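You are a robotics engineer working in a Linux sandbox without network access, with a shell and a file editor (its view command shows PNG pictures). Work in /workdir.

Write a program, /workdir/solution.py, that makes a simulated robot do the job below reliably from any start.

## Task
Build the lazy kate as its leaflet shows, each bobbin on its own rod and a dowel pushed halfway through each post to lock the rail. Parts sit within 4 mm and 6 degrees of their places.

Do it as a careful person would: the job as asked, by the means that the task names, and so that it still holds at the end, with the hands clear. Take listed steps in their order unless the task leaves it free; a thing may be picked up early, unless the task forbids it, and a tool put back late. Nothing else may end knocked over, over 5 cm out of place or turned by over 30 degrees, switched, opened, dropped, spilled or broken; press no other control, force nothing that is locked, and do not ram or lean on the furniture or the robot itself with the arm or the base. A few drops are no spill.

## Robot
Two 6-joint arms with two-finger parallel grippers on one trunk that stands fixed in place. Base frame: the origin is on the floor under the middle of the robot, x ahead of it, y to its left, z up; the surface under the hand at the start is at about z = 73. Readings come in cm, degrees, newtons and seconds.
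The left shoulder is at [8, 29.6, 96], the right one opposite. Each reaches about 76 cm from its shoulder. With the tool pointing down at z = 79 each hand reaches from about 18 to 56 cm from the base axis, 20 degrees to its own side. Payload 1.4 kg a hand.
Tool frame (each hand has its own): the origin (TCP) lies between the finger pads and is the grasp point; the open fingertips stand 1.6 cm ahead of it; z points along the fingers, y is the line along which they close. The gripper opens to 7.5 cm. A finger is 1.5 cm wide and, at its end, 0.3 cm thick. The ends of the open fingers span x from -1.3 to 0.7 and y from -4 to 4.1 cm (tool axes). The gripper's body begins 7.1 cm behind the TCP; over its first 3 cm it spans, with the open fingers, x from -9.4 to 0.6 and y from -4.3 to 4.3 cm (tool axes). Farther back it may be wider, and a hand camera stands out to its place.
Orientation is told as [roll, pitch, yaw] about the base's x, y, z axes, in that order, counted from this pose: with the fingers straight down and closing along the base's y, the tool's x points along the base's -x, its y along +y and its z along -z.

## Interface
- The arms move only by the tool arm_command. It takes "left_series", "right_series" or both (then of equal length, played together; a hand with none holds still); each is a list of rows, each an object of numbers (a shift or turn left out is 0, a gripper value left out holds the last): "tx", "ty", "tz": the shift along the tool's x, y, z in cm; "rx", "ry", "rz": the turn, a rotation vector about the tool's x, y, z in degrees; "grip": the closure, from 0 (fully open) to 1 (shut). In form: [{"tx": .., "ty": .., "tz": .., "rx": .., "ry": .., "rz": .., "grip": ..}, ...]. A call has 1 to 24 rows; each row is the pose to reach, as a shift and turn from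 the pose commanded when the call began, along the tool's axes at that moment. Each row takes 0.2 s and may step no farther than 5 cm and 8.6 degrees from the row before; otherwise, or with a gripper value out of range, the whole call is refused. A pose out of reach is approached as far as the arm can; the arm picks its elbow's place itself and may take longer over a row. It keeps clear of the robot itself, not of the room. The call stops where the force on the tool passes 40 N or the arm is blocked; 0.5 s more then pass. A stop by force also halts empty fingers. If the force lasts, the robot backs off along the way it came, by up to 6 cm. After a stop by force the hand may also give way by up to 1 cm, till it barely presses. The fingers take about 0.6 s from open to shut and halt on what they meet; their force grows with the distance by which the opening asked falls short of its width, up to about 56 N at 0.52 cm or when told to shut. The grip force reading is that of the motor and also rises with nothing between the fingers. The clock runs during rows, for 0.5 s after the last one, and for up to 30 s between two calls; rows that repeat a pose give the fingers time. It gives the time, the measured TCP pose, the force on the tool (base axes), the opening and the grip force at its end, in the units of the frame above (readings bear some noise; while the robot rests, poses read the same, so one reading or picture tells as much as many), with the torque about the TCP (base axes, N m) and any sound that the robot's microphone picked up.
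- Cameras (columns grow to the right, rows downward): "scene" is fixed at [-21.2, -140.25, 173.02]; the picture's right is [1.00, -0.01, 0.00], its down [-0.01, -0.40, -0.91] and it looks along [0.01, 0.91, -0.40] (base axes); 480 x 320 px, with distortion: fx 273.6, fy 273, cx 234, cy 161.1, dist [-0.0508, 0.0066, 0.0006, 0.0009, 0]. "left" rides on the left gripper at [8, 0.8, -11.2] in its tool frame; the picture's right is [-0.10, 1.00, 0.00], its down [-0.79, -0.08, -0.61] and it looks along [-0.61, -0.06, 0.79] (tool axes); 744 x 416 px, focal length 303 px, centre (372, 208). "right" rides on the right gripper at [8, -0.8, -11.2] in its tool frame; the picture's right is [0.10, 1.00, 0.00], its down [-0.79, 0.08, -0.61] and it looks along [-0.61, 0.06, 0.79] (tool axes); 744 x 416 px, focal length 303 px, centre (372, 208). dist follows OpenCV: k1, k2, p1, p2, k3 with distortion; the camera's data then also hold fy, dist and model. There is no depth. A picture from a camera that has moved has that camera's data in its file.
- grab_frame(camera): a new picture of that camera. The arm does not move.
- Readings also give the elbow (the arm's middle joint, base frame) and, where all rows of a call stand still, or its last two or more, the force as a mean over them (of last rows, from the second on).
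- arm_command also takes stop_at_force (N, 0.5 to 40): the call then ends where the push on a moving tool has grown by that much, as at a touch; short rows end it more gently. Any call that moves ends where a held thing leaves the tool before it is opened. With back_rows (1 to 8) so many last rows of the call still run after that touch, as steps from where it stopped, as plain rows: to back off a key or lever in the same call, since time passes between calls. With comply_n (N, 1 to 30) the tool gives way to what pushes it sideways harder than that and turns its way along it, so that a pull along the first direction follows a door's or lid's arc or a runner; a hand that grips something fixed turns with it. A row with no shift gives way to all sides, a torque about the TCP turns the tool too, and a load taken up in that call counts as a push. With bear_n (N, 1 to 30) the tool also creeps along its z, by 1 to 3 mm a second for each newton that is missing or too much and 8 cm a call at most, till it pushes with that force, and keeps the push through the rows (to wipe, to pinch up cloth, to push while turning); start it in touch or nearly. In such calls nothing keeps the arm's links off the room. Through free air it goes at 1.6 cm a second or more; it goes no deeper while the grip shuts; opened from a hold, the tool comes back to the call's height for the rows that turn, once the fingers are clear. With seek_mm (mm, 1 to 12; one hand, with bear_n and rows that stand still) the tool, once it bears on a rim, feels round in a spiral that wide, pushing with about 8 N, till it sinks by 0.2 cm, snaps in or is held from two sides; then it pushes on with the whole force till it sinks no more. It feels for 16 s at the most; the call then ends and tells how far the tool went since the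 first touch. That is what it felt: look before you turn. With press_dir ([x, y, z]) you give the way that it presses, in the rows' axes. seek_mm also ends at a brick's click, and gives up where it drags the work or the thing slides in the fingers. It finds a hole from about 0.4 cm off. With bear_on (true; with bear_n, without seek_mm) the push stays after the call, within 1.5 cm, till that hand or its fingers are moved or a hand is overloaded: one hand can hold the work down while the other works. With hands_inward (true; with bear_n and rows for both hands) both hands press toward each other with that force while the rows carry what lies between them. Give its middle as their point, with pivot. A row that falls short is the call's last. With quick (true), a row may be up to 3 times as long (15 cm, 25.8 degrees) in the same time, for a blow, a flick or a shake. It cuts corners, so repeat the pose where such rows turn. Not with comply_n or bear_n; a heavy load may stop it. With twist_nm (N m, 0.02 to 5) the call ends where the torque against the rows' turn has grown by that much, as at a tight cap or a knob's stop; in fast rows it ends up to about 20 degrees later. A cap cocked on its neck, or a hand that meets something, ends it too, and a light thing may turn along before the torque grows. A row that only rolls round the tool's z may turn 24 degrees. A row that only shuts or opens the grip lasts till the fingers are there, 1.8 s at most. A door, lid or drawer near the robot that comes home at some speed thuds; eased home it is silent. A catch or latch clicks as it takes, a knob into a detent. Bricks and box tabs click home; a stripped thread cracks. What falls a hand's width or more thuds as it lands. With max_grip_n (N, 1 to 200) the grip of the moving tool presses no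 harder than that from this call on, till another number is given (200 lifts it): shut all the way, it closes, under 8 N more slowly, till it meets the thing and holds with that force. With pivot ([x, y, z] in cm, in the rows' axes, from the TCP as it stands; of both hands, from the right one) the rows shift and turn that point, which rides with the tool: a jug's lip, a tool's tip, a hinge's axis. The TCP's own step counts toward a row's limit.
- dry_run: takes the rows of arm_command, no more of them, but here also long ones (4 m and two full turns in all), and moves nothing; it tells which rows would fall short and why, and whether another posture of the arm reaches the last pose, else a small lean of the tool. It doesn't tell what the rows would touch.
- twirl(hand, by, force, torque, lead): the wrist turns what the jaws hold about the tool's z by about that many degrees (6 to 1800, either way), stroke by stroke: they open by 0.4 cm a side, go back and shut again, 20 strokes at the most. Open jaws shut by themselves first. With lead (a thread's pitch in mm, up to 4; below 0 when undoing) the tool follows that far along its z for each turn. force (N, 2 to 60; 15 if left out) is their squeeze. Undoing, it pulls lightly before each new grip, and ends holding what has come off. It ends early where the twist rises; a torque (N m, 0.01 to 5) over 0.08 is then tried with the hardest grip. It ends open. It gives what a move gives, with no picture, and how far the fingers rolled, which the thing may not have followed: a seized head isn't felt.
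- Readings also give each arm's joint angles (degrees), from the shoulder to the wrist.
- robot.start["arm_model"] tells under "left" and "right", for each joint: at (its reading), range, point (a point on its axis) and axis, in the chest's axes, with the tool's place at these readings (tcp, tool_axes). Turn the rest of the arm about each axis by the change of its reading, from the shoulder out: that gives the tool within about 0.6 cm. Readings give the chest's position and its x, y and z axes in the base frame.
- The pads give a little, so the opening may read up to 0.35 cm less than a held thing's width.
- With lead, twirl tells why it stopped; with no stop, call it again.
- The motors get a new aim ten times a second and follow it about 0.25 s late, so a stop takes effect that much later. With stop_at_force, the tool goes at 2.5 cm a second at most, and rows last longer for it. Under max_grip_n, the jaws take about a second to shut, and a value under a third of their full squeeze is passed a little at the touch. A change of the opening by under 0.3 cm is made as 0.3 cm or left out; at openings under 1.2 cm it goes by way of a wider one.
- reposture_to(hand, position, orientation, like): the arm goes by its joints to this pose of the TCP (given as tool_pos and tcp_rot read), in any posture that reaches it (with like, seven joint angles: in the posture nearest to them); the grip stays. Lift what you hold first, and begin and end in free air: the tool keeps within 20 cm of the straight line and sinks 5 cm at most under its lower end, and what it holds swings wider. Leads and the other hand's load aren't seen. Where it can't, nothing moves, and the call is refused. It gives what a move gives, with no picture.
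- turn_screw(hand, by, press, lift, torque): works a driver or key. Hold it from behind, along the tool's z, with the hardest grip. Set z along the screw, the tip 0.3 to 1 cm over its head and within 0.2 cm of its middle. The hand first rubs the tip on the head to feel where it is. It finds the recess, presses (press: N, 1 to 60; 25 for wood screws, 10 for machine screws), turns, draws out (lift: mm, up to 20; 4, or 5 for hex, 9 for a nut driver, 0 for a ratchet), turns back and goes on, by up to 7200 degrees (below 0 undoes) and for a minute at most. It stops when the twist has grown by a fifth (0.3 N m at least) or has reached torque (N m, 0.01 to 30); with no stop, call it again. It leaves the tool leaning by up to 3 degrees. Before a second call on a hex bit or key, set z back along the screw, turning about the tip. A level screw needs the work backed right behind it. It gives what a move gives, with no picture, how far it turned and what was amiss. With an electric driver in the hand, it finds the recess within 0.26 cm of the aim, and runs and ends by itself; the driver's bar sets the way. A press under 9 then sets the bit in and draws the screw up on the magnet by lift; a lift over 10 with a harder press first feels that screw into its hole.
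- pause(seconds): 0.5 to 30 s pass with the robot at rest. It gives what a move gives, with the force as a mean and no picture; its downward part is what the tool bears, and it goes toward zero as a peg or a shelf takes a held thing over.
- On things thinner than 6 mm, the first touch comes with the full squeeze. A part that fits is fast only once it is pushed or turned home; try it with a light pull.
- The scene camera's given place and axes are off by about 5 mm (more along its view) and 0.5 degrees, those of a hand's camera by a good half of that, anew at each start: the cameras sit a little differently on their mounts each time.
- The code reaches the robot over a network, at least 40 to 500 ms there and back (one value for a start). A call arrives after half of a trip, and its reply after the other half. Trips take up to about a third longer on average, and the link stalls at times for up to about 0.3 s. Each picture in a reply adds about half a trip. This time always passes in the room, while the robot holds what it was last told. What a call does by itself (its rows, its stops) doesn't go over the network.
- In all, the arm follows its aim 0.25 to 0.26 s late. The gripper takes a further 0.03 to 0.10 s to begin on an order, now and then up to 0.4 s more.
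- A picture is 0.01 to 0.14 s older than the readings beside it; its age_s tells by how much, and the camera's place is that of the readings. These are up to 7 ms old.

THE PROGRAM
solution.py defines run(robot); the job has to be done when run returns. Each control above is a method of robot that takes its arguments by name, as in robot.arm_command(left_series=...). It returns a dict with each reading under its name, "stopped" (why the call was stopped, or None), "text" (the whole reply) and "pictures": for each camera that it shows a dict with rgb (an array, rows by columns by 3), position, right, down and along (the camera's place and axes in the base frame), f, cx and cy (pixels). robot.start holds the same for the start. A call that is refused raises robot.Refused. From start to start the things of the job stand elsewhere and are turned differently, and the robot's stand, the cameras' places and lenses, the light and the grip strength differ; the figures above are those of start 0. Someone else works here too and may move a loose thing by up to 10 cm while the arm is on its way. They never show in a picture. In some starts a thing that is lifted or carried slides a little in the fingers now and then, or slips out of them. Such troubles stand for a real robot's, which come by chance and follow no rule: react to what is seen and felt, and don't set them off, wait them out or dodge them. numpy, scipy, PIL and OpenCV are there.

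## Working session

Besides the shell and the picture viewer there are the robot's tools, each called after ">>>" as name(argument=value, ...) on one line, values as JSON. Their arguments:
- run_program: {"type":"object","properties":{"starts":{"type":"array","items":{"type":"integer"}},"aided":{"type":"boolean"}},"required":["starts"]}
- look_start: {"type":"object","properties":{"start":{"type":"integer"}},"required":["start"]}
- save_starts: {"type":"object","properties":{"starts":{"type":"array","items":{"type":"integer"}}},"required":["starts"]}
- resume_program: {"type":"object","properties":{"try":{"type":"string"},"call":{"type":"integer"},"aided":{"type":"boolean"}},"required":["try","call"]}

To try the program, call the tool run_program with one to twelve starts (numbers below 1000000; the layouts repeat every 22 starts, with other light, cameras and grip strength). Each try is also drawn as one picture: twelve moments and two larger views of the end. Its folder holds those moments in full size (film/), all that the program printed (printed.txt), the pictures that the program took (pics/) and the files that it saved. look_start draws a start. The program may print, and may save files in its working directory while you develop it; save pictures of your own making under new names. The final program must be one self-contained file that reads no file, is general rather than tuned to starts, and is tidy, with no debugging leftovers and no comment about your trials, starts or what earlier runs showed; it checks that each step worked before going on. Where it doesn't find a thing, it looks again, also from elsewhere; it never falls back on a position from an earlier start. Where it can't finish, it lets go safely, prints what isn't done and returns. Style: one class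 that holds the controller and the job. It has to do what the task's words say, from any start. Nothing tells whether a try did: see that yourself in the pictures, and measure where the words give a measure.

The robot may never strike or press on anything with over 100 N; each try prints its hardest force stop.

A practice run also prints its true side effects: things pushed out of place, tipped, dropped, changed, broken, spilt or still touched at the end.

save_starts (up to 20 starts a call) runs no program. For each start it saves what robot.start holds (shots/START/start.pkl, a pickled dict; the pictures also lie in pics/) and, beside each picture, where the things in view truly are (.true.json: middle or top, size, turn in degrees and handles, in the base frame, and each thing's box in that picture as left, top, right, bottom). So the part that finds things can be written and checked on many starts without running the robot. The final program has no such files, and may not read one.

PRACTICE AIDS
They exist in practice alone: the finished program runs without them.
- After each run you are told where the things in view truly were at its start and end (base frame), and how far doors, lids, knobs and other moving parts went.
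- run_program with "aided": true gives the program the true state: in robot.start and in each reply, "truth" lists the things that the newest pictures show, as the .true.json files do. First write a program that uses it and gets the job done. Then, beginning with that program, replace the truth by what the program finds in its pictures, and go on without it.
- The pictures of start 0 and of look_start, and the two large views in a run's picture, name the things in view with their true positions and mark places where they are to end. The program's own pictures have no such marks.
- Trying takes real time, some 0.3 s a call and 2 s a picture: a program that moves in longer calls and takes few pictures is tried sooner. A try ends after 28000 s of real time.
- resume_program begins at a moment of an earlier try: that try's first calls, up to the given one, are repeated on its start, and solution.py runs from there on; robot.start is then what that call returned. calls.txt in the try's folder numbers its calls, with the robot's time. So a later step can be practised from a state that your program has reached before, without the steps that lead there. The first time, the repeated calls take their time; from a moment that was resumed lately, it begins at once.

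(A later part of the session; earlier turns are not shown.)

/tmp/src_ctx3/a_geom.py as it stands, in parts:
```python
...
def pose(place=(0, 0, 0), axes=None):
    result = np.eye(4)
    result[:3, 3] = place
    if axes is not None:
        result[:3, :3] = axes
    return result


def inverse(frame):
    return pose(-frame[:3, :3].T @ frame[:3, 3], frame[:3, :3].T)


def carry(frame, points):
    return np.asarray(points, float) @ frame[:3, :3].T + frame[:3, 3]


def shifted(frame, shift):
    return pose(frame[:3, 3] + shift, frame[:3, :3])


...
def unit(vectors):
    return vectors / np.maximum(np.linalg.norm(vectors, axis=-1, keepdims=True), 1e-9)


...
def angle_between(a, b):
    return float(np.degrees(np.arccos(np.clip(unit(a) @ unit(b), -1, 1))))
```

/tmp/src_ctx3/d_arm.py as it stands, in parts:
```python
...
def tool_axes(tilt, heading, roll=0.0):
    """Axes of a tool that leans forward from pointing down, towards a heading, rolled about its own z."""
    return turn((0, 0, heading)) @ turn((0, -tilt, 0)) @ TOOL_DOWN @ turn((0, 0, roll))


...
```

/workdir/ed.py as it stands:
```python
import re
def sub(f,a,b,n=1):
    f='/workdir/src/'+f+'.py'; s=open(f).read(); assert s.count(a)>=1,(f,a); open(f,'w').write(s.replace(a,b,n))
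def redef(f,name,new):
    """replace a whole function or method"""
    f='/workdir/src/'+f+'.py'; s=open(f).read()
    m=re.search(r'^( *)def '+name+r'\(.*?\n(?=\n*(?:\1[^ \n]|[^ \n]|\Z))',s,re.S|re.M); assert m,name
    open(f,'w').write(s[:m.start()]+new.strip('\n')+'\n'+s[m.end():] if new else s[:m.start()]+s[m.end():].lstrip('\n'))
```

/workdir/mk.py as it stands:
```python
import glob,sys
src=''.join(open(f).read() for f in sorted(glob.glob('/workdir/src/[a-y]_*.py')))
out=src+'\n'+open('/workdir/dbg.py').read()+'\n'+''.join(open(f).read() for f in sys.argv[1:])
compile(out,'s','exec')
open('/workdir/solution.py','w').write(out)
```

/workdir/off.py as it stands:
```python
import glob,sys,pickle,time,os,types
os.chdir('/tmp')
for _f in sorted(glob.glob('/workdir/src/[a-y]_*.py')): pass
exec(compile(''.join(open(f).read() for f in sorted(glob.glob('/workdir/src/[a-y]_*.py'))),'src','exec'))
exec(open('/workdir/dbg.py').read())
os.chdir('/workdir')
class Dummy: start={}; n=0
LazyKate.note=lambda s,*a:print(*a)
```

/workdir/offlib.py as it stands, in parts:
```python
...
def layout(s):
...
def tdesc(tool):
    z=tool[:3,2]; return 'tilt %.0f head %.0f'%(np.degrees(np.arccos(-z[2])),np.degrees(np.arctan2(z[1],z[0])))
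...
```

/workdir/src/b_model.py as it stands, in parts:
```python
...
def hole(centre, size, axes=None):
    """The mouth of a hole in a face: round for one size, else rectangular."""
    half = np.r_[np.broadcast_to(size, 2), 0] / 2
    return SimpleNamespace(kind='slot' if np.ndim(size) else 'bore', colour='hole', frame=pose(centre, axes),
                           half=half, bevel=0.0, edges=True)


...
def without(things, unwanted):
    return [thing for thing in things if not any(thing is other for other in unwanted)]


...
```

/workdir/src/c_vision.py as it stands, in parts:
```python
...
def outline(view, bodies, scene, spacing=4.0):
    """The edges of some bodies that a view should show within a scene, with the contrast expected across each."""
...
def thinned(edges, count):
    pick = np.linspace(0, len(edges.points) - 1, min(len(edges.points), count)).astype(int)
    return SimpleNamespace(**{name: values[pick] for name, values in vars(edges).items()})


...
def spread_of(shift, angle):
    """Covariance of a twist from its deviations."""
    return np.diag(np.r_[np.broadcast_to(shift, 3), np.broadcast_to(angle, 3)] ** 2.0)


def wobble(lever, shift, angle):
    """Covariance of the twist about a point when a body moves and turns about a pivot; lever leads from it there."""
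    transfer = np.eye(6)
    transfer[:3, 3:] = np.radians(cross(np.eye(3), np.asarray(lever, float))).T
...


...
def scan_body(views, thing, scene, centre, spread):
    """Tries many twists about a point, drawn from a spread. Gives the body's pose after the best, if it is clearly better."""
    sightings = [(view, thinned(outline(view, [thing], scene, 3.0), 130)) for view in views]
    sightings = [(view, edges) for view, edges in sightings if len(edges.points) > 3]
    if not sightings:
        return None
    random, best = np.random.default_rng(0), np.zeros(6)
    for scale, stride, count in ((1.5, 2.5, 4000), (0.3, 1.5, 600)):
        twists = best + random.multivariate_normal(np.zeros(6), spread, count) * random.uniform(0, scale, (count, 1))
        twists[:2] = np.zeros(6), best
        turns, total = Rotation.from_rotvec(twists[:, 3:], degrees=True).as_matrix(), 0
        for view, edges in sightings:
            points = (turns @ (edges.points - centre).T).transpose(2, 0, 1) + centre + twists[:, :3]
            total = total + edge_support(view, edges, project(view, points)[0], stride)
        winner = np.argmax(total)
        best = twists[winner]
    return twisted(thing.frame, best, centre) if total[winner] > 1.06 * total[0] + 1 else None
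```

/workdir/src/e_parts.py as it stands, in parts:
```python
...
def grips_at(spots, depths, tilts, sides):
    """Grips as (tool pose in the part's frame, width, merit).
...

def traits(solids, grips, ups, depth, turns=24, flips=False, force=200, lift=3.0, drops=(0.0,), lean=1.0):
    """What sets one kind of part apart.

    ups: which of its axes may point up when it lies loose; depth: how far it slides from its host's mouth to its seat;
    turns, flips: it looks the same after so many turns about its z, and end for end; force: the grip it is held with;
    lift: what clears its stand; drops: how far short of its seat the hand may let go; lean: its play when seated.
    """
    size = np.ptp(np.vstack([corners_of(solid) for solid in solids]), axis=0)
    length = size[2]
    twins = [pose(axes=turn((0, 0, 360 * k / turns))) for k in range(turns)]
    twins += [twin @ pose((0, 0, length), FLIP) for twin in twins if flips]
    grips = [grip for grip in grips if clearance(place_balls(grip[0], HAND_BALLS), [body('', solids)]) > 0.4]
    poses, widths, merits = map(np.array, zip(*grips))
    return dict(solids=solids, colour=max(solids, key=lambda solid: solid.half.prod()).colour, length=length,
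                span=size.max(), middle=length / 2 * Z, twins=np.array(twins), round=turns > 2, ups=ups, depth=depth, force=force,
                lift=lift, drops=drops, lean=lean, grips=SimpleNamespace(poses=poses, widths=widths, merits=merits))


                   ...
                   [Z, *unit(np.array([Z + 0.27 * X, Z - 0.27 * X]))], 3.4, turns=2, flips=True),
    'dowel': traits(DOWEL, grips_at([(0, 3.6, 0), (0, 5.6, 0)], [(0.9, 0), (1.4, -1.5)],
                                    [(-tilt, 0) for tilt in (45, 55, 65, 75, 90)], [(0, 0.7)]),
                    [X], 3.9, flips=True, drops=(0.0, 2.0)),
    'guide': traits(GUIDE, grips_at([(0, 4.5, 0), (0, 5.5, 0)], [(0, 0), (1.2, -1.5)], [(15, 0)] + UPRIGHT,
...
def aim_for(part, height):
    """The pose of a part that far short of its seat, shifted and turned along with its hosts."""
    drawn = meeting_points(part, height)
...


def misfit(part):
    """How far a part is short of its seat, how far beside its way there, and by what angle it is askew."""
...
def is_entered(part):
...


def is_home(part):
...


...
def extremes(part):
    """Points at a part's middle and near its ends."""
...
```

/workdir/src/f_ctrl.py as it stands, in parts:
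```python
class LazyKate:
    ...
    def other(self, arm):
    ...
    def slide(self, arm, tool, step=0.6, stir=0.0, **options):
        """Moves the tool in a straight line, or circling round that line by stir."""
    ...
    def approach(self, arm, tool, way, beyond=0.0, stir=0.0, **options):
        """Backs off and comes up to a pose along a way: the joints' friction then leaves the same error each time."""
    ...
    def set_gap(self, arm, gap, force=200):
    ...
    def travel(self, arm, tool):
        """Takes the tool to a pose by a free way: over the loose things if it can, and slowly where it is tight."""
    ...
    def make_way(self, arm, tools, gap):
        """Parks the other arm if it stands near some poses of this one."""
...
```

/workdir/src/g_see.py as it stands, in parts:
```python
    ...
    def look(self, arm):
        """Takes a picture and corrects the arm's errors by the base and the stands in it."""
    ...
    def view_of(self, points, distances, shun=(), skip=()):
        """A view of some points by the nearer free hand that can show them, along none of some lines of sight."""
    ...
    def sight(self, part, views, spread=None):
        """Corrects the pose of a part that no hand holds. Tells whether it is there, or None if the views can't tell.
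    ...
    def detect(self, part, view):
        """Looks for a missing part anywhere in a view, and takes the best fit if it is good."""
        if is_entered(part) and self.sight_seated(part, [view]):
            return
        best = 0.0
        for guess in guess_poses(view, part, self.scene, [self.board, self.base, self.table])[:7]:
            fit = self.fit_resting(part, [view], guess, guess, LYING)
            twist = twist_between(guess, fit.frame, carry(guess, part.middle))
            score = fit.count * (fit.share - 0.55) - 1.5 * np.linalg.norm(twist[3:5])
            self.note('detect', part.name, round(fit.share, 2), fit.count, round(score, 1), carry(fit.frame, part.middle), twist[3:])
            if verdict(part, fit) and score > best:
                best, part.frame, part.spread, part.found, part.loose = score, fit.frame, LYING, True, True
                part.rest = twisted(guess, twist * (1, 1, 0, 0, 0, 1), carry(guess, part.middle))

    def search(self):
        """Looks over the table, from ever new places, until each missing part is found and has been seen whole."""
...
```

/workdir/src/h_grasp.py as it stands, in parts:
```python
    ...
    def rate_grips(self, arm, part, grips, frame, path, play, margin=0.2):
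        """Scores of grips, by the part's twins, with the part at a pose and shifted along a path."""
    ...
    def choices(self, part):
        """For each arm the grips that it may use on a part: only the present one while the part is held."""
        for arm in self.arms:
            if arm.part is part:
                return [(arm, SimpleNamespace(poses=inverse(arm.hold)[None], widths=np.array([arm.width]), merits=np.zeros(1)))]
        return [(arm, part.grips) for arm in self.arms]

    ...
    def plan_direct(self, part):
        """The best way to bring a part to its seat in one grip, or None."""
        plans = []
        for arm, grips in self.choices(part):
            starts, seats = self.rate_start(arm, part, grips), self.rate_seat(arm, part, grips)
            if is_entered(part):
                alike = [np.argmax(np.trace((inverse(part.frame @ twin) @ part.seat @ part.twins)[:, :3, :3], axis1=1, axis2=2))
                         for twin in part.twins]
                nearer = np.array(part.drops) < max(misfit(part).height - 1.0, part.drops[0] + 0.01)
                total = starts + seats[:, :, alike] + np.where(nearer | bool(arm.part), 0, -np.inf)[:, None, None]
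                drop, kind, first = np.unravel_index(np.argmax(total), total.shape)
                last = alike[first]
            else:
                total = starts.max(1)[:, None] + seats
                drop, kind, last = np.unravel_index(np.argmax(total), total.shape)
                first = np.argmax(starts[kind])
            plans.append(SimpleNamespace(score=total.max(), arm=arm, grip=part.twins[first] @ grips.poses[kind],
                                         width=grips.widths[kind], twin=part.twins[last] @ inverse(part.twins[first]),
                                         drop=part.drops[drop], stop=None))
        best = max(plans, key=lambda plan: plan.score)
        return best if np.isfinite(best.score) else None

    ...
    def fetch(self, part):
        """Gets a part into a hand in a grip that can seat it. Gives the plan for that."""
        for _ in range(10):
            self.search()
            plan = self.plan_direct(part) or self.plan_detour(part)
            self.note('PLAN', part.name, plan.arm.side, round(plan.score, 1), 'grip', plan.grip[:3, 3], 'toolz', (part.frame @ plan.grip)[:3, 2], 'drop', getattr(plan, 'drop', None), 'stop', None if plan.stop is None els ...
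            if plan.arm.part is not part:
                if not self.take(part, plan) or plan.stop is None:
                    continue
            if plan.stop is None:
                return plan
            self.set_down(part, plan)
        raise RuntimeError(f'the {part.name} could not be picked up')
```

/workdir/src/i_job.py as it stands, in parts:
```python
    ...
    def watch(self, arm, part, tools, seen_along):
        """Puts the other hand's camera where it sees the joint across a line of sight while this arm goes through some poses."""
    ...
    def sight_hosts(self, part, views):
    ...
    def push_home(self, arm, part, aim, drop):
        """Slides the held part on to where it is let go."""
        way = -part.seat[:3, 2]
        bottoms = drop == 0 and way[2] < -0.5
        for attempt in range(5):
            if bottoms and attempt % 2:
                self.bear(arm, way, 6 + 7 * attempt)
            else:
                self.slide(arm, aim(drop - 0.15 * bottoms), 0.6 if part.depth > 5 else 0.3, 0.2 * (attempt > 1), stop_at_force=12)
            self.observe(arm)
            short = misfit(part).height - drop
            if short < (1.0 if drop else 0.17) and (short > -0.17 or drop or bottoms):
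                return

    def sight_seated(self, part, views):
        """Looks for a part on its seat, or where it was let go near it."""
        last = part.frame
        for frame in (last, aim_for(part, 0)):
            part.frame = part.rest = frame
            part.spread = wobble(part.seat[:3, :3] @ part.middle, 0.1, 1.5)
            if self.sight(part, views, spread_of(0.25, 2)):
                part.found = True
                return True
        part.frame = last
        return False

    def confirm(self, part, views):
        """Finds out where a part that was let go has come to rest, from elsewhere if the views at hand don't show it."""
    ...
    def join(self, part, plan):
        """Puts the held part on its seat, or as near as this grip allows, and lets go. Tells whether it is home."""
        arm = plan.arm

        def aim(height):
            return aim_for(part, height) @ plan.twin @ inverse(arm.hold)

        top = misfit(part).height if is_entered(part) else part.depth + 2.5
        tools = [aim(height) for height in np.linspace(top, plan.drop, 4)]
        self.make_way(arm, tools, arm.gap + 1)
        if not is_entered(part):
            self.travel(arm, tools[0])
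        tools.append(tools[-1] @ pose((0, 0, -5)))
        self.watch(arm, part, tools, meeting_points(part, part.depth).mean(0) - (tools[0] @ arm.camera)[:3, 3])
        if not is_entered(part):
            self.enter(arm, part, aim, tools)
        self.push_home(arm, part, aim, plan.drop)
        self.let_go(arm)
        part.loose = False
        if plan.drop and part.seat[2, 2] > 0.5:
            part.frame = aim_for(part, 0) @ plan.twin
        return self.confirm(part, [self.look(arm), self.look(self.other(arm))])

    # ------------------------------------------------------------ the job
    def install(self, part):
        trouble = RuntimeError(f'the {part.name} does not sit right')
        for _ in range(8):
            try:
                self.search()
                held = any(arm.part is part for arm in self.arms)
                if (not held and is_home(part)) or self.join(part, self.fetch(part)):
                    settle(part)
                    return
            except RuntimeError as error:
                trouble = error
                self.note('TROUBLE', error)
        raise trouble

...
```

```bash
cd /workdir && cat > /tmp/e.py <<'E'
exec(open('/workdir/ed.py').read())
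sub('c_vision','''    sightings = [(view, thinned(outline(view, [thing], scene, 3.0), 130)) for view in views]
''','''    scene = without(scene, [thing]) + [thing]
    sightings = [(view, thinned(outline(view, [thing], scene, 3.0), 130)) for view in views]
''')
sub('e_parts','''def traits(solids, grips, ups, depth, turns=24, flips=False, force=200, lift=3.0, drops=(0.0,), lean=1.0):''',
'''def pushes_at(z, tilts):
    """Like grips, but the fingers are shut and the back of one of them lies against the part's end."""
    return [(pose((0, 0, z), tool_axes(tilt, 0, 90 * side)) @ pose((0.3, 0.49 * side, -0.6)), 0.0, liking)
            for tilt, liking in tilts for side in (-1, 1)]


def grip_table(grips):
    poses, widths, merits = map(np.array, zip(*grips))
    return SimpleNamespace(poses=poses, widths=widths, merits=merits)


def traits(solids, grips, ups, depth, turns=24, flips=False, force=200, lift=3.0, drops=(0.0,), lean=1.0, pushes=None):''')
sub('e_parts','''    lift: what clears its stand; drops: how far short of its seat the hand may let go; lean: its play when seated.
''','''    lift: what clears its stand; drops: how far short of its seat the hand may let go; lean: its play when seated;
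    pushes: how it is moved on from there, if it does not fall home.
''')
sub('e_parts','''    poses, widths, merits = map(np.array, zip(*grips))
    return dict(solids=solids, colour=max(solids, key=lambda solid: solid.half.prod()).colour, length=length,
                span=size.max(), middle=length / 2 * Z, twins=np.array(twins), round=turns > 2, ups=ups, depth=depth, force=force,
                lift=lift, drops=drops, lean=lean, grips=SimpleNamespace(poses=poses, widths=widths, merits=merits))
''','''    return dict(solids=solids, colour=max(solids, key=lambda solid: solid.half.prod()).colour, length=length,
                span=size.max(), middle=length / 2 * Z, twins=np.array(twins), round=turns > 2, ups=ups, depth=depth,
                force=force, lift=lift, drops=drops, lean=lean, grips=grip_table(grips), pushes=pushes and grip_table(pushes))
''')
sub('e_parts','''grips_at([(0, 3.6, 0), (0, 5.6, 0)], [(0.9, 0), (1.4, -1.5)],''','''grips_at([(0, 3.6, 0), (0, 4.6, -0.5)], [(0.9, 0), (1.4, -1.5)],''')
sub('e_parts','''[X], 3.9, flips=True, drops=(0.0, 2.0)),''','''[X], 3.9, flips=True, drops=(2.1,), lean=2.5,
                    pushes=pushes_at(6.4, [(90, -0.2), (80, 0), (70, -0.3), (60, -1)])),''')
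redef('e_parts','settle','''
def nearest_twin(part, frame, target):
    """The number of the twin that turns a pose of a part most nearly into another."""
    return np.argmax(np.trace((inverse(target) @ frame @ part.twins)[:, :3, :3], axis1=1, axis2=2))


def host_lean(part):
    return max(angle_between(host.frame[:3, 2], Z) for host in part.hosts)


def settle(part):
    """From now on a part is taken to rest on its seat, with the lean that its fit allows."""
    frame = part.frame @ part.twins[nearest_twin(part, part.frame, part.seat)]
    part.frame, part.rest = shifted(frame, (0, 0, carry(part.seat - frame, part.middle)[2])), part.seat
    part.spread = wobble(part.seat[:3, :3] @ (part.middle - Z), (0.06, 0.06, 0.01), (part.lean, part.lean, 1.0))
    part.seated = True
''')
sub('h_grasp','''                alike = [np.argmax(np.trace((inverse(part.frame @ twin) @ part.seat @ part.twins)[:, :3, :3], axis1=1, axis2=2))
                         for twin in part.twins]
''','''                alike = [nearest_twin(part, part.seat, part.frame @ twin) for twin in part.twins]
''')
sub('h_grasp','''SimpleNamespace(poses=inverse(arm.hold)[None], widths=np.array([arm.width]), merits=np.zeros(1))''','''grip_table([(inverse(arm.hold), arm.width, 0.0)])''')
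sub('i_job','''            if short < (1.0 if drop else 0.17) and (short > -0.17 or drop or bottoms):
                return
''','''            if short < (1.0 if drop else 0.17) or host_lean(part) > 4.5:
                return
''')
sub('i_job','''        bottoms = drop == 0 and way[2] < -0.5
        for attempt in range(5):
            if bottoms and attempt % 2:''','''        for attempt in range(5):
            if attempt % 2 and not drop:''')
sub('i_job','aim(drop - 0.15 * bottoms)','aim(drop or -0.15)')
redef('i_job','sight_seated','''
    def sight_seated(self, part, views):
        """Looks for a part on its way in: where it was let go, and on its seat."""
        last, way = part.frame, np.r_[part.seat[:3, 2], 0, 0, 0]
        for frame in (last, aim_for(part, 0)):
            part.frame = part.rest = frame
            part.spread = wobble(part.seat[:3, :3] @ part.middle, 0.1, 1.5)
            if self.sight(part, views, spread_of(0.25, 2) + 0.8 * np.outer(way, way)):
                part.found = True
                return True
        part.frame, part.found = last, False
        return False
''')
redef('i_job','confirm','''
    def confirm(self, part):
        """Finds out where a part that was let go has come to rest, from more sides if need be. Tells whether it is home."""
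        views, way, shun = [self.look(arm) for arm in self.arms], part.seat[:3, 2], []
        while not self.sight_seated(part, views) or way @ part.doubt[:3, :3] @ way > 0.15 ** 2:
            shun += [unit(part.seat[:3, 3] - view.frame[:3, 3]) for view in views]
            view = self.view_of(extremes(part), (22, 27, 33), shun, [part]) if len(shun) < 6 else None
            if view is None:
                break
            views = views * part.found + [view]
        self.sight_hosts(part, views)
        self.note('CONFIRM', part.name, part.found, vars(misfit(part)), self.truth(part), 'axial %.2f' % np.sqrt(way @ part.doubt[:3, :3] @ way))
        return part.found and is_home(part)
''')
sub('i_job','''        return self.confirm(part, [self.look(arm), self.look(self.other(arm))])
''','''        return self.confirm(part)

    def nudge(self, part):
        """Pushes a dowel on with a finger, which unlike a grip cannot jam it in its hole. Tells whether it is home."""
        height = misfit(part).height
        way, seat = -np.sign(height) * part.seat[:3, 2], aim_for(part, 0)
        behind = np.where((seat @ part.twins)[:, :3, 2] @ way < 0, 0, -np.inf)
        scores = np.array([self.rate_grips(arm, part, part.pushes, seat, [-way * (abs(height) + 2.5)], 0.0)
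                           for arm in self.arms]) + part.pushes.merits[:, None] + behind
        if not np.isfinite(scores.max()):
            raise RuntimeError(f'no finger can get at the {part.name}')
        side, kind, twin = np.unravel_index(np.argmax(scores), scores.shape)
        arm, goal = self.arms[side], seat @ part.twins[twin] @ part.pushes.poses[kind]
        start = shifted(goal, -way * abs(height) - 0.08 * abs(height) * Z)
        tools = [shifted(start, -2.5 * way), start, goal]
        self.note('PUSH', arm.side, round(scores.max(), 1), 'toolz', goal[:3, 2], 'height', round(height, 2))
        self.make_way(arm, tools, 0.0)
        self.set_gap(arm, 0.0)
        self.travel(arm, tools[0])
        self.watch(arm, part, tools, (tools[0] @ arm.camera)[:3, 3] - seat[:3, 3])
        reach = abs(height) - 0.1
        for _ in range(3):
            self.look(arm)
            self.approach(arm, start, unit(goal[:3, 3] - start[:3, 3]), reach, stop_at_force=12)
            part.frame = shifted(part.frame, way * abs(misfit(part).height))
            self.slide(arm, shifted(arm.tool, -2 * way))
            home = self.confirm(part)
            left = misfit(part).height * np.sign(height)
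            if not part.found or not 0.17 < left < 0.8 or np.linalg.norm(arm.tool[:3, 3] - start[:3, 3]) > 3:
                break
            reach += left - 0.05
        return home
''')
sub('i_job','''        for _ in range(8):
            try:
                self.search()
                held = any(arm.part is part for arm in self.arms)
                if (not held and is_home(part)) or self.join(part, self.fetch(part)):
                    settle(part)
                    return
''','''        for _ in range(10):
            try:
                self.search()
                free = all(arm.part is not part for arm in self.arms)
                if free and is_home(part):
                    done = True
                elif free and part.pushes and is_entered(part):
                    done = self.nudge(part)
                else:
                    done = self.join(part, self.fetch(part))
                if done:
                    settle(part)
                    return
''')
E
python /tmp/e.py && sed -i 's/STEP|PLAN/STEP|PUSH|PLAN/' lg && python mk.py && cat > t12.py <<'E'
exec(open('/workdir/offlib.py').read())
for s in map(int,sys.argv[1:]):
    k=layout(s); out=[]
    for p in k.parts:
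        if p.name=='dowel':
            pl=k.plan_direct(p); seat=aim_for(p,pl.drop)@pl.twin
            msg=f' {pl.arm.side[0]} {pl.score:.1f} {pl.grip[:3,3]} d{pl.drop} [{tdesc(p.frame@pl.grip)} > {tdesc(seat@pl.grip)}]'
            for height in (2.1,-0.5):
                way,seat=-np.sign(height)*p.seat[:3,2],aim_for(p,0)
                behind = np.where((seat @ p.twins)[:, :3, 2] @ way < 0, 0, -np.inf)
                scores = np.array([k.rate_grips(arm, p, p.pushes, seat, [-way * (abs(height) + 2.5)], 0.0) for arm in k.arms]) + p.pushes.merits[:, None] + behind
                side, kind, twin = np.unravel_index(np.argmax(scores), scores.shape)
                goal=seat@p.twins[twin]@p.pushes.poses[kind]
                msg+=f' | push {side} {scores.max():.1f} k{kind} {tdesc(goal)} at {goal[:3,3]}'
            print(s,k.K[:2],msg)
        p.frame=aim_for(p,0)
E
python t12.py 0 1 2 3 4 5 6 7 8 9 10 11
```

```text
0 [46.5  8. ]  r 8.1 [0.82 0.   3.98] d2.1 [tilt 25 head 0 > tilt 29 head 29] | push 1 5.0 k3 tilt 18 head 56 at [ -2.59 -13.22  15.71] | push 1 3.7 k0 tilt 45 head 90 at [  4.89 -13.44  15.51]
0 [46.5  8. ]  l 7.7 [0.79 0.21 3.98] d2.1 [tilt 29 head -29 > tilt 25 head -0] | push 0 5.0 k2 tilt 10 head 0 at [-2.59 13.1  15.81] | push 0 3.1 k0 tilt 15 head -90 at [ 4.89 12.67 15.96]
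1 [46.5  3. ]  r 8.2 [0.82 0.   3.98] d2.1 [tilt 25 head 0 > tilt 29 head 29] | push 1 5.0 k3 tilt 18 head 56 at [ -2.59 -13.22  15.71] | push 1 3.9 k0 tilt 45 head 90 at [  4.89 -13.44  15.51]
1 [46.5  3. ]  r 8.2 [0.82 0.   3.98] d2.1 [tilt 25 head 0 > tilt 38 head 47] | push 0 5.0 k2 tilt 10 head 0 at [-2.59 13.1  15.81] | push 0 3.5 k0 tilt 30 head -90 at [ 4.89 12.84 15.97]
no truth peg
2 [41.5 -2. ]  r 6.0 [1.4 0.  3.6] d2.1 [tilt 0 head 0 > tilt 30 head 90] | push 1 5.0 k3 tilt 10 head 0 at [ -2.59 -13.1   15.81] | push 1 4.2 k1 tilt 30 head 90 at [  4.89 -12.84  15.97]
2 [41.5 -2. ]  r 6.3 [1.4 0.  3.6] d2.1 [tilt 0 head 0 > tilt 30 head 90] | push 0 5.0 k2 tilt 10 head 0 at [-2.59 13.1  15.81] | push 0 4.2 k1 tilt 30 head -90 at [ 4.89 13.36 15.67]
3 [46.5  8. ]  r 8.1 [0.82 0.   3.98] d2.1 [tilt 25 head 0 > tilt 29 head 29] | push 1 5.0 k3 tilt 18 head 56 at [ -2.59 -13.22  15.71] | push 1 3.7 k0 tilt 45 head 90 at [  4.89 -13.44  15.51]
3 [46.5  8. ]  l 7.7 [0.79 0.21 3.98] d2.1 [tilt 29 head -29 > tilt 25 head -0] | push 0 5.0 k2 tilt 10 head 0 at [-2.59 13.1  15.81] | push 0 3.1 k0 tilt 15 head -90 at [ 4.89 12.67 15.96]
4 [41.5  8. ]  r 6.2 [1.4 0.  3.6] d2.1 [tilt 0 head 0 > tilt 30 head 90] | push 0 5.1 k2 tilt 18 head -56 at [ -2.59 -12.38  15.71] | push 1 4.4 k0 tilt 30 head 90 at [  4.89 -13.36  15.67]
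4 [41.5  8. ]  l 5.2 [1.21 0.7  3.6 ] d2.1 [tilt 30 head -90 > tilt 30 head -90] | push 0 5.0 k2 tilt 10 head 0 at [-2.59 13.1  15.81] | push 0 3.9 k0 tilt 15 head -90 at [ 4.89 12.67 15.96]
5 [46.5 -2. ]  r 8.2 [0.82 0.   3.98] d2.1 [tilt 25 head 0 > tilt 29 head 29] | push 1 4.9 k3 tilt 10 head 0 at [ -2.59 -13.1   15.81] | push 1 3.6 k1 tilt 30 head 90 at [  4.89 -12.84  15.97]
5 [46.5 -2. ]  r 8.1 [0.82 0.   3.98] d2.1 [tilt 25 head 0 > tilt 38 head 47] | push 0 4.9 k2 tilt 18 head -56 at [-2.59 13.22 15.71] | push 0 3.8 k1 tilt 45 head -90 at [ 4.89 13.44 15.51]
6 [41.5 -2. ]  r 6.0 [1.4 0.  3.6] d2.1 [tilt 0 head 0 > tilt 30 head 90] | push 1 5.0 k3 tilt 10 head 0 at [ -2.59 -13.1   15.81] | push 1 4.2 k1 tilt 30 head 90 at [  4.89 -12.84  15.97]
6 [41.5 -2. ]  r 6.3 [1.4 0.  3.6] d2.1 [tilt 0 head 0 > tilt 30 head 90] | push 0 5.0 k2 tilt 10 head 0 at [-2.59 13.1  15.81] | push 0 4.2 k1 tilt 30 head -90 at [ 4.89 13.36 15.67]
7 [46.5  3. ]  r 8.2 [0.82 0.   3.98] d2.1 [tilt 25 head 0 > tilt 29 head 29] | push 1 5.0 k3 tilt 18 head 56 at [ -2.59 -13.22  15.71] | push 1 3.9 k0 tilt 45 head 90 at [  4.89 -13.44  15.51]
7 [46.5  3. ]  r 8.2 [0.82 0.   3.98] d2.1 [tilt 25 head 0 > tilt 38 head 47] | push 0 5.0 k2 tilt 10 head 0 at [-2.59 13.1  15.81] | push 0 3.5 k0 tilt 30 head -90 at [ 4.89 12.84 15.97]
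8 [46.5 -7. ]  r 8.2 [0.82 0.   3.98] d2.1 [tilt 25 head 0 > tilt 25 head 0] | push 1 5.0 k3 tilt 10 head 0 at [ -2.59 -13.1   15.81] | push 1 3.2 k1 tilt 15 head 90 at [  4.89 -12.67  15.96]
8 [46.5 -7. ]  r 8.1 [0.82 0.   3.98] d2.1 [tilt 25 head 0 > tilt 29 head 29] | push 0 5.0 k2 tilt 18 head -56 at [-2.59 13.22 15.71] | push 0 3.8 k1 tilt 45 head -90 at [ 4.89 13.44 15.51]
9 [41.5  3. ]  r 6.2 [1.4 0.  3.6] d2.1 [tilt 0 head 0 > tilt 30 head 90] | push 1 5.0 k3 tilt 18 head 56 at [ -2.59 -13.22  15.71] | push 1 4.3 k0 tilt 30 head 90 at [  4.89 -13.36  15.67]
9 [41.5  3. ]  l 4.9 [0.99 0.99 3.6 ] d2.1 [tilt 45 head -90 > tilt 30 head -90] | push 0 5.0 k2 tilt 10 head 0 at [-2.59 13.1  15.81] | push 0 4.2 k0 tilt 30 head -90 at [ 4.89 12.84 15.97]
10 [46.5 -2. ]  r 8.2 [0.82 0.   3.98] d2.1 [tilt 25 head 0 > tilt 29 head 29] | push 1 4.9 k3 tilt 10 head 0 at [ -2.59 -13.1   15.81] | push 1 3.6 k1 tilt 30 head 90 at [  4.89 -12.84  15.97]
10 [46.5 -2. ]  r 8.1 [0.82 0.   3.98] d2.1 [tilt 25 head 0 > tilt 38 head 47] | push 0 4.9 k2 tilt 18 head -56 at [-2.59 13.22 15.71] | push 0 3.8 k1 tilt 45 head -90 at [ 4.89 13.44 15.51]
11 [46.5  8. ]  r 8.1 [0.82 0.   3.98] d2.1 [tilt 25 head 0 > tilt 29 head 29] | push 1 5.0 k3 tilt 18 head 56 at [ -2.59 -13.22  15.71] | push 1 3.7 k0 tilt 45 head 90 at [  4.89 -13.44  15.51]
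11 [46.5  8. ]  l 7.7 [0.79 0.21 3.98] d2.1 [tilt 29 head -29 > tilt 25 head -0] | push 0 5.0 k2 tilt 10 head 0 at [-2.59 13.1  15.81] | push 0 3.1 k0 tilt 15 head -90 at [ 4.89 12.67 15.96]
```

>>> run_program(starts=[0,2,10], aided=true)

```text
start 0: the program ran to its end; ended at 944 s after 586 calls; force stops 0; side effects: none; picture: runs/022_start0/film.png
truly, at the start (base frame, cm): steel bobbin rod middle [56.5, 45.0, 81.4], turned -90.0 degrees; leather brake washer middle [36.5, 46.0, 74.9], turned -90.0 degrees; red plying bobbin middle [66.3, -20.8, 78.9], turned -77.0 degrees; steel bobbin rod middle [56.5, 38.5, 81.4], turned -90.0 degrees; leather brake washer middle [36.5, 38.5, 74.9], turned -90.0 degrees; yellow plying bobbin middle [59.4, -11.7, 78.9], turned 57.0 degrees; steel bobbin rod middle [56.5, 32.0, 81.4], turned -90.0 degrees; leather brake washer middle [36.5, 31.0, 74.9], turned -90.0 degrees; blue plying bobbin middle [50.0, -17.8, 78.9], turned 162.0 degrees; end post middle [46.5, 43.0, 82.3], turned -90.0 degrees; locking dowel middle [34.0, -16.0, 75.4], turned -90.0 degrees; end post middle [46.5, 34.0, 82.3], turned -90.0 degrees; locking dowel middle [34.0, -22.0, 75.4], turned -90.0 degrees; top rail middle [32.5, 8.0, 75.3], turned -90.0 degrees; wooden yarn guide middle [56.5, -29.0, 78.3], turned -90.0 degrees; black tension peg middle [44.3, -31.5, 76.2], turned 7.0 degrees
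truly, at the end (base frame, cm): steel bobbin rod middle [47.8, 14.9, 81.9], turned -90.0 degrees; leather brake washer middle [47.7, 14.9, 76.5], turned 175.0 degrees; red plying bobbin middle [47.8, 15.0, 81.8], turned -29.0 degrees; steel bobbin rod middle [47.8, 7.9, 81.9], turned -134.0 degrees; leather brake washer middle [47.8, 7.9, 76.5], turned -120.0 degrees; yellow plying bobbin middle [47.8, 8.0, 81.8], turned 76.0 degrees; steel bobbin rod middle [47.7, 0.9, 81.9], turned -120.0 degrees; leather brake washer middle [47.7, 0.9, 76.5], turned -154.0 degrees; blue plying bobbin middle [47.8, 0.9, 81.8], turned -143.0 degrees; end post middle [47.8, 20.7, 82.7], turned -90.0 degrees; locking dowel middle [47.7, -4.9, 89.1], turned -85.0 degrees; end post middle [47.8, -4.9, 82.7], turned -90.0 degrees; locking dowel middle [47.8, 20.7, 89.1], turned -95.0 degrees; top rail middle [47.8, 7.9, 88.1], turned -90.0 degrees; wooden yarn guide middle [42.9, 4.5, 78.9], turned -89.0 degrees; black tension peg middle [43.1, 17.9, 77.0], turned 28.0 degrees
The lazy kate is built.
calls 586 real 853 cpu 75

start 2: the program ran to its end; ended at 874 s after 587 calls; force stops 0; side effects: kate dowel is still touched; picture: runs/022_start2/film.png
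truly, at the start (base frame, cm): steel bobbin rod middle [51.5, 35.0, 81.4], turned -90.0 degrees; leather brake washer middle [31.5, 36.0, 74.9], turned -90.0 degrees; red plying bobbin middle [44.7, -40.2, 78.9], turned -109.0 degrees; leather brake washer middle [31.5, 28.5, 74.9], turned -90.0 degrees; yellow plying bobbin middle [34.4, -53.9, 75.7], turned 171.0 degrees; leather brake washer middle [31.5, 21.0, 74.9], turned -90.0 degrees; blue plying bobbin middle [53.3, -11.5, 78.9], turned -48.0 degrees; locking dowel middle [29.0, -26.0, 75.4], turned -90.0 degrees; end post middle [41.5, 24.0, 82.3], turned -90.0 degrees; locking dowel middle [29.0, -32.0, 75.4], turned -90.0 degrees; top rail middle [27.3, 2.7, 75.1], turned 105.0 degrees; wooden yarn guide middle [51.5, -39.0, 78.3], turned -90.0 degrees; drop spindle middle [-10.3, 77.4, 108.4], turned -90.0 degrees; drop spindle middle [-0.7, 77.4, 108.4], turned 90.0 degrees; bobbin of grey yarn middle [-6.9, 72.4, 77.9], turned 30.0 degrees
truly, at the end (base frame, cm): steel bobbin rod middle [42.7, 5.0, 81.9], turned -75.0 degrees; red plying bobbin middle [42.7, 5.0, 81.8], turned -37.0 degrees; steel bobbin rod middle [42.7, -2.0, 81.9], turned -134.0 degrees; yellow plying bobbin middle [42.7, -2.0, 81.8], turned -146.0 degrees; steel bobbin rod middle [42.7, -9.0, 81.9], turned -124.0 degrees; blue plying bobbin middle [42.8, -9.0, 81.8], turned -24.0 degrees; end post middle [42.7, 10.8, 82.7], turned -91.0 degrees; locking dowel middle [42.5, -14.9, 89.1], turned -85.0 degrees; end post middle [42.7, -14.8, 82.7], turned -90.0 degrees; locking dowel middle [28.4, -33.7, 100.8], turned -77.0 degrees; top rail middle [42.7, -2.0, 88.1], turned 90.0 degrees; wooden yarn guide middle [51.5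, -39.0, 78.3], turned -90.0 degrees; black tension peg middle [57.1, -18.6, 76.2], turned 177.0 degrees; lazy kate base middle [41.5, -2.0, 75.1], turned -90.0 degrees
Stopped because no hand can get at the dowel. Not fitted: dowel, peg, guide
Could not set the part down: no hand can get at the dowel.
calls 587 real 793 cpu 92

start 10: the program ran to its end; ended at 1226 s after 729 calls; force stops 0; side effects: none; picture: runs/022_start10/film.png
truly, at the start (base frame, cm): steel bobbin rod middle [56.5, 35.0, 81.4], turned -90.0 degrees; leather brake washer middle [36.5, 36.0, 74.9], turned -90.0 degrees; red plying bobbin middle [32.6, -44.8, 78.9], turned -167.0 degrees; steel bobbin rod middle [56.5, 28.5, 81.4], turned -90.0 degrees; leather brake washer middle [36.5, 28.5, 74.9], turned -90.0 degrees; yellow plying bobbin middle [59.3, 6.4, 78.9], turned -140.0 degrees; steel bobbin rod middle [56.5, 22.0, 81.4], turned -90.0 degrees; leather brake washer middle [36.5, 21.0, 74.9], turned -90.0 degrees; blue plying bobbin middle [60.6, -30.1, 78.9], turned -138.0 degrees; end post middle [46.5, 33.0, 82.3], turned -90.0 degrees; locking dowel middle [34.0, -26.0, 75.4], turned -90.0 degrees; end post middle [46.5, 24.0, 82.3], turned -90.0 degrees; locking dowel middle [34.0, -32.0, 75.4], turned -90.0 degrees; top rail middle [32.5, -6.6, 75.1], turned 110.0 degrees; wooden yarn guide middle [56.5, -39.0, 78.3], turned -90.0 degrees; black tension peg middle [49.5, -46.2, 75.3], turned -29.0 degrees
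truly, at the end (base frame, cm): steel bobbin rod middle [47.8, 5.0, 81.9], turned -79.0 degrees; red plying bobbin middle [47.8, 5.0, 81.8], turned -29.0 degrees; steel bobbin rod middle [47.8, -2.0, 81.9], turned -136.0 degrees; leather brake washer middle [47.8, -2.1, 76.5], turned -150.0 degrees; yellow plying bobbin middle [47.8, -2.0, 81.8], turned -140.0 degrees; steel bobbin rod middle [47.8, -9.0, 81.9], turned -122.0 degrees; leather brake washer middle [47.7, -9.0, 76.5], turned -156.0 degrees; blue plying bobbin middle [47.8, -9.0, 81.8], turned -66.0 degrees; end post middle [47.8, 10.8, 82.7], turned -90.0 degrees; locking dowel middle [47.9, -14.8, 89.1], turned -86.0 degrees; end post middle [47.8, -14.8, 82.7], turned -90.0 degrees; locking dowel middle [47.7, 10.8, 89.1], turned -94.0 degrees; top rail middle [47.7, -2.0, 88.1], turned 90.0 degrees; wooden yarn guide middle [42.9, -5.5, 78.9], turned -90.0 degrees; black tension peg middle [43.1, 8.0, 77.0], turned -16.0 degrees
The lazy kate is built.
calls 729 real 1008 cpu 116
```

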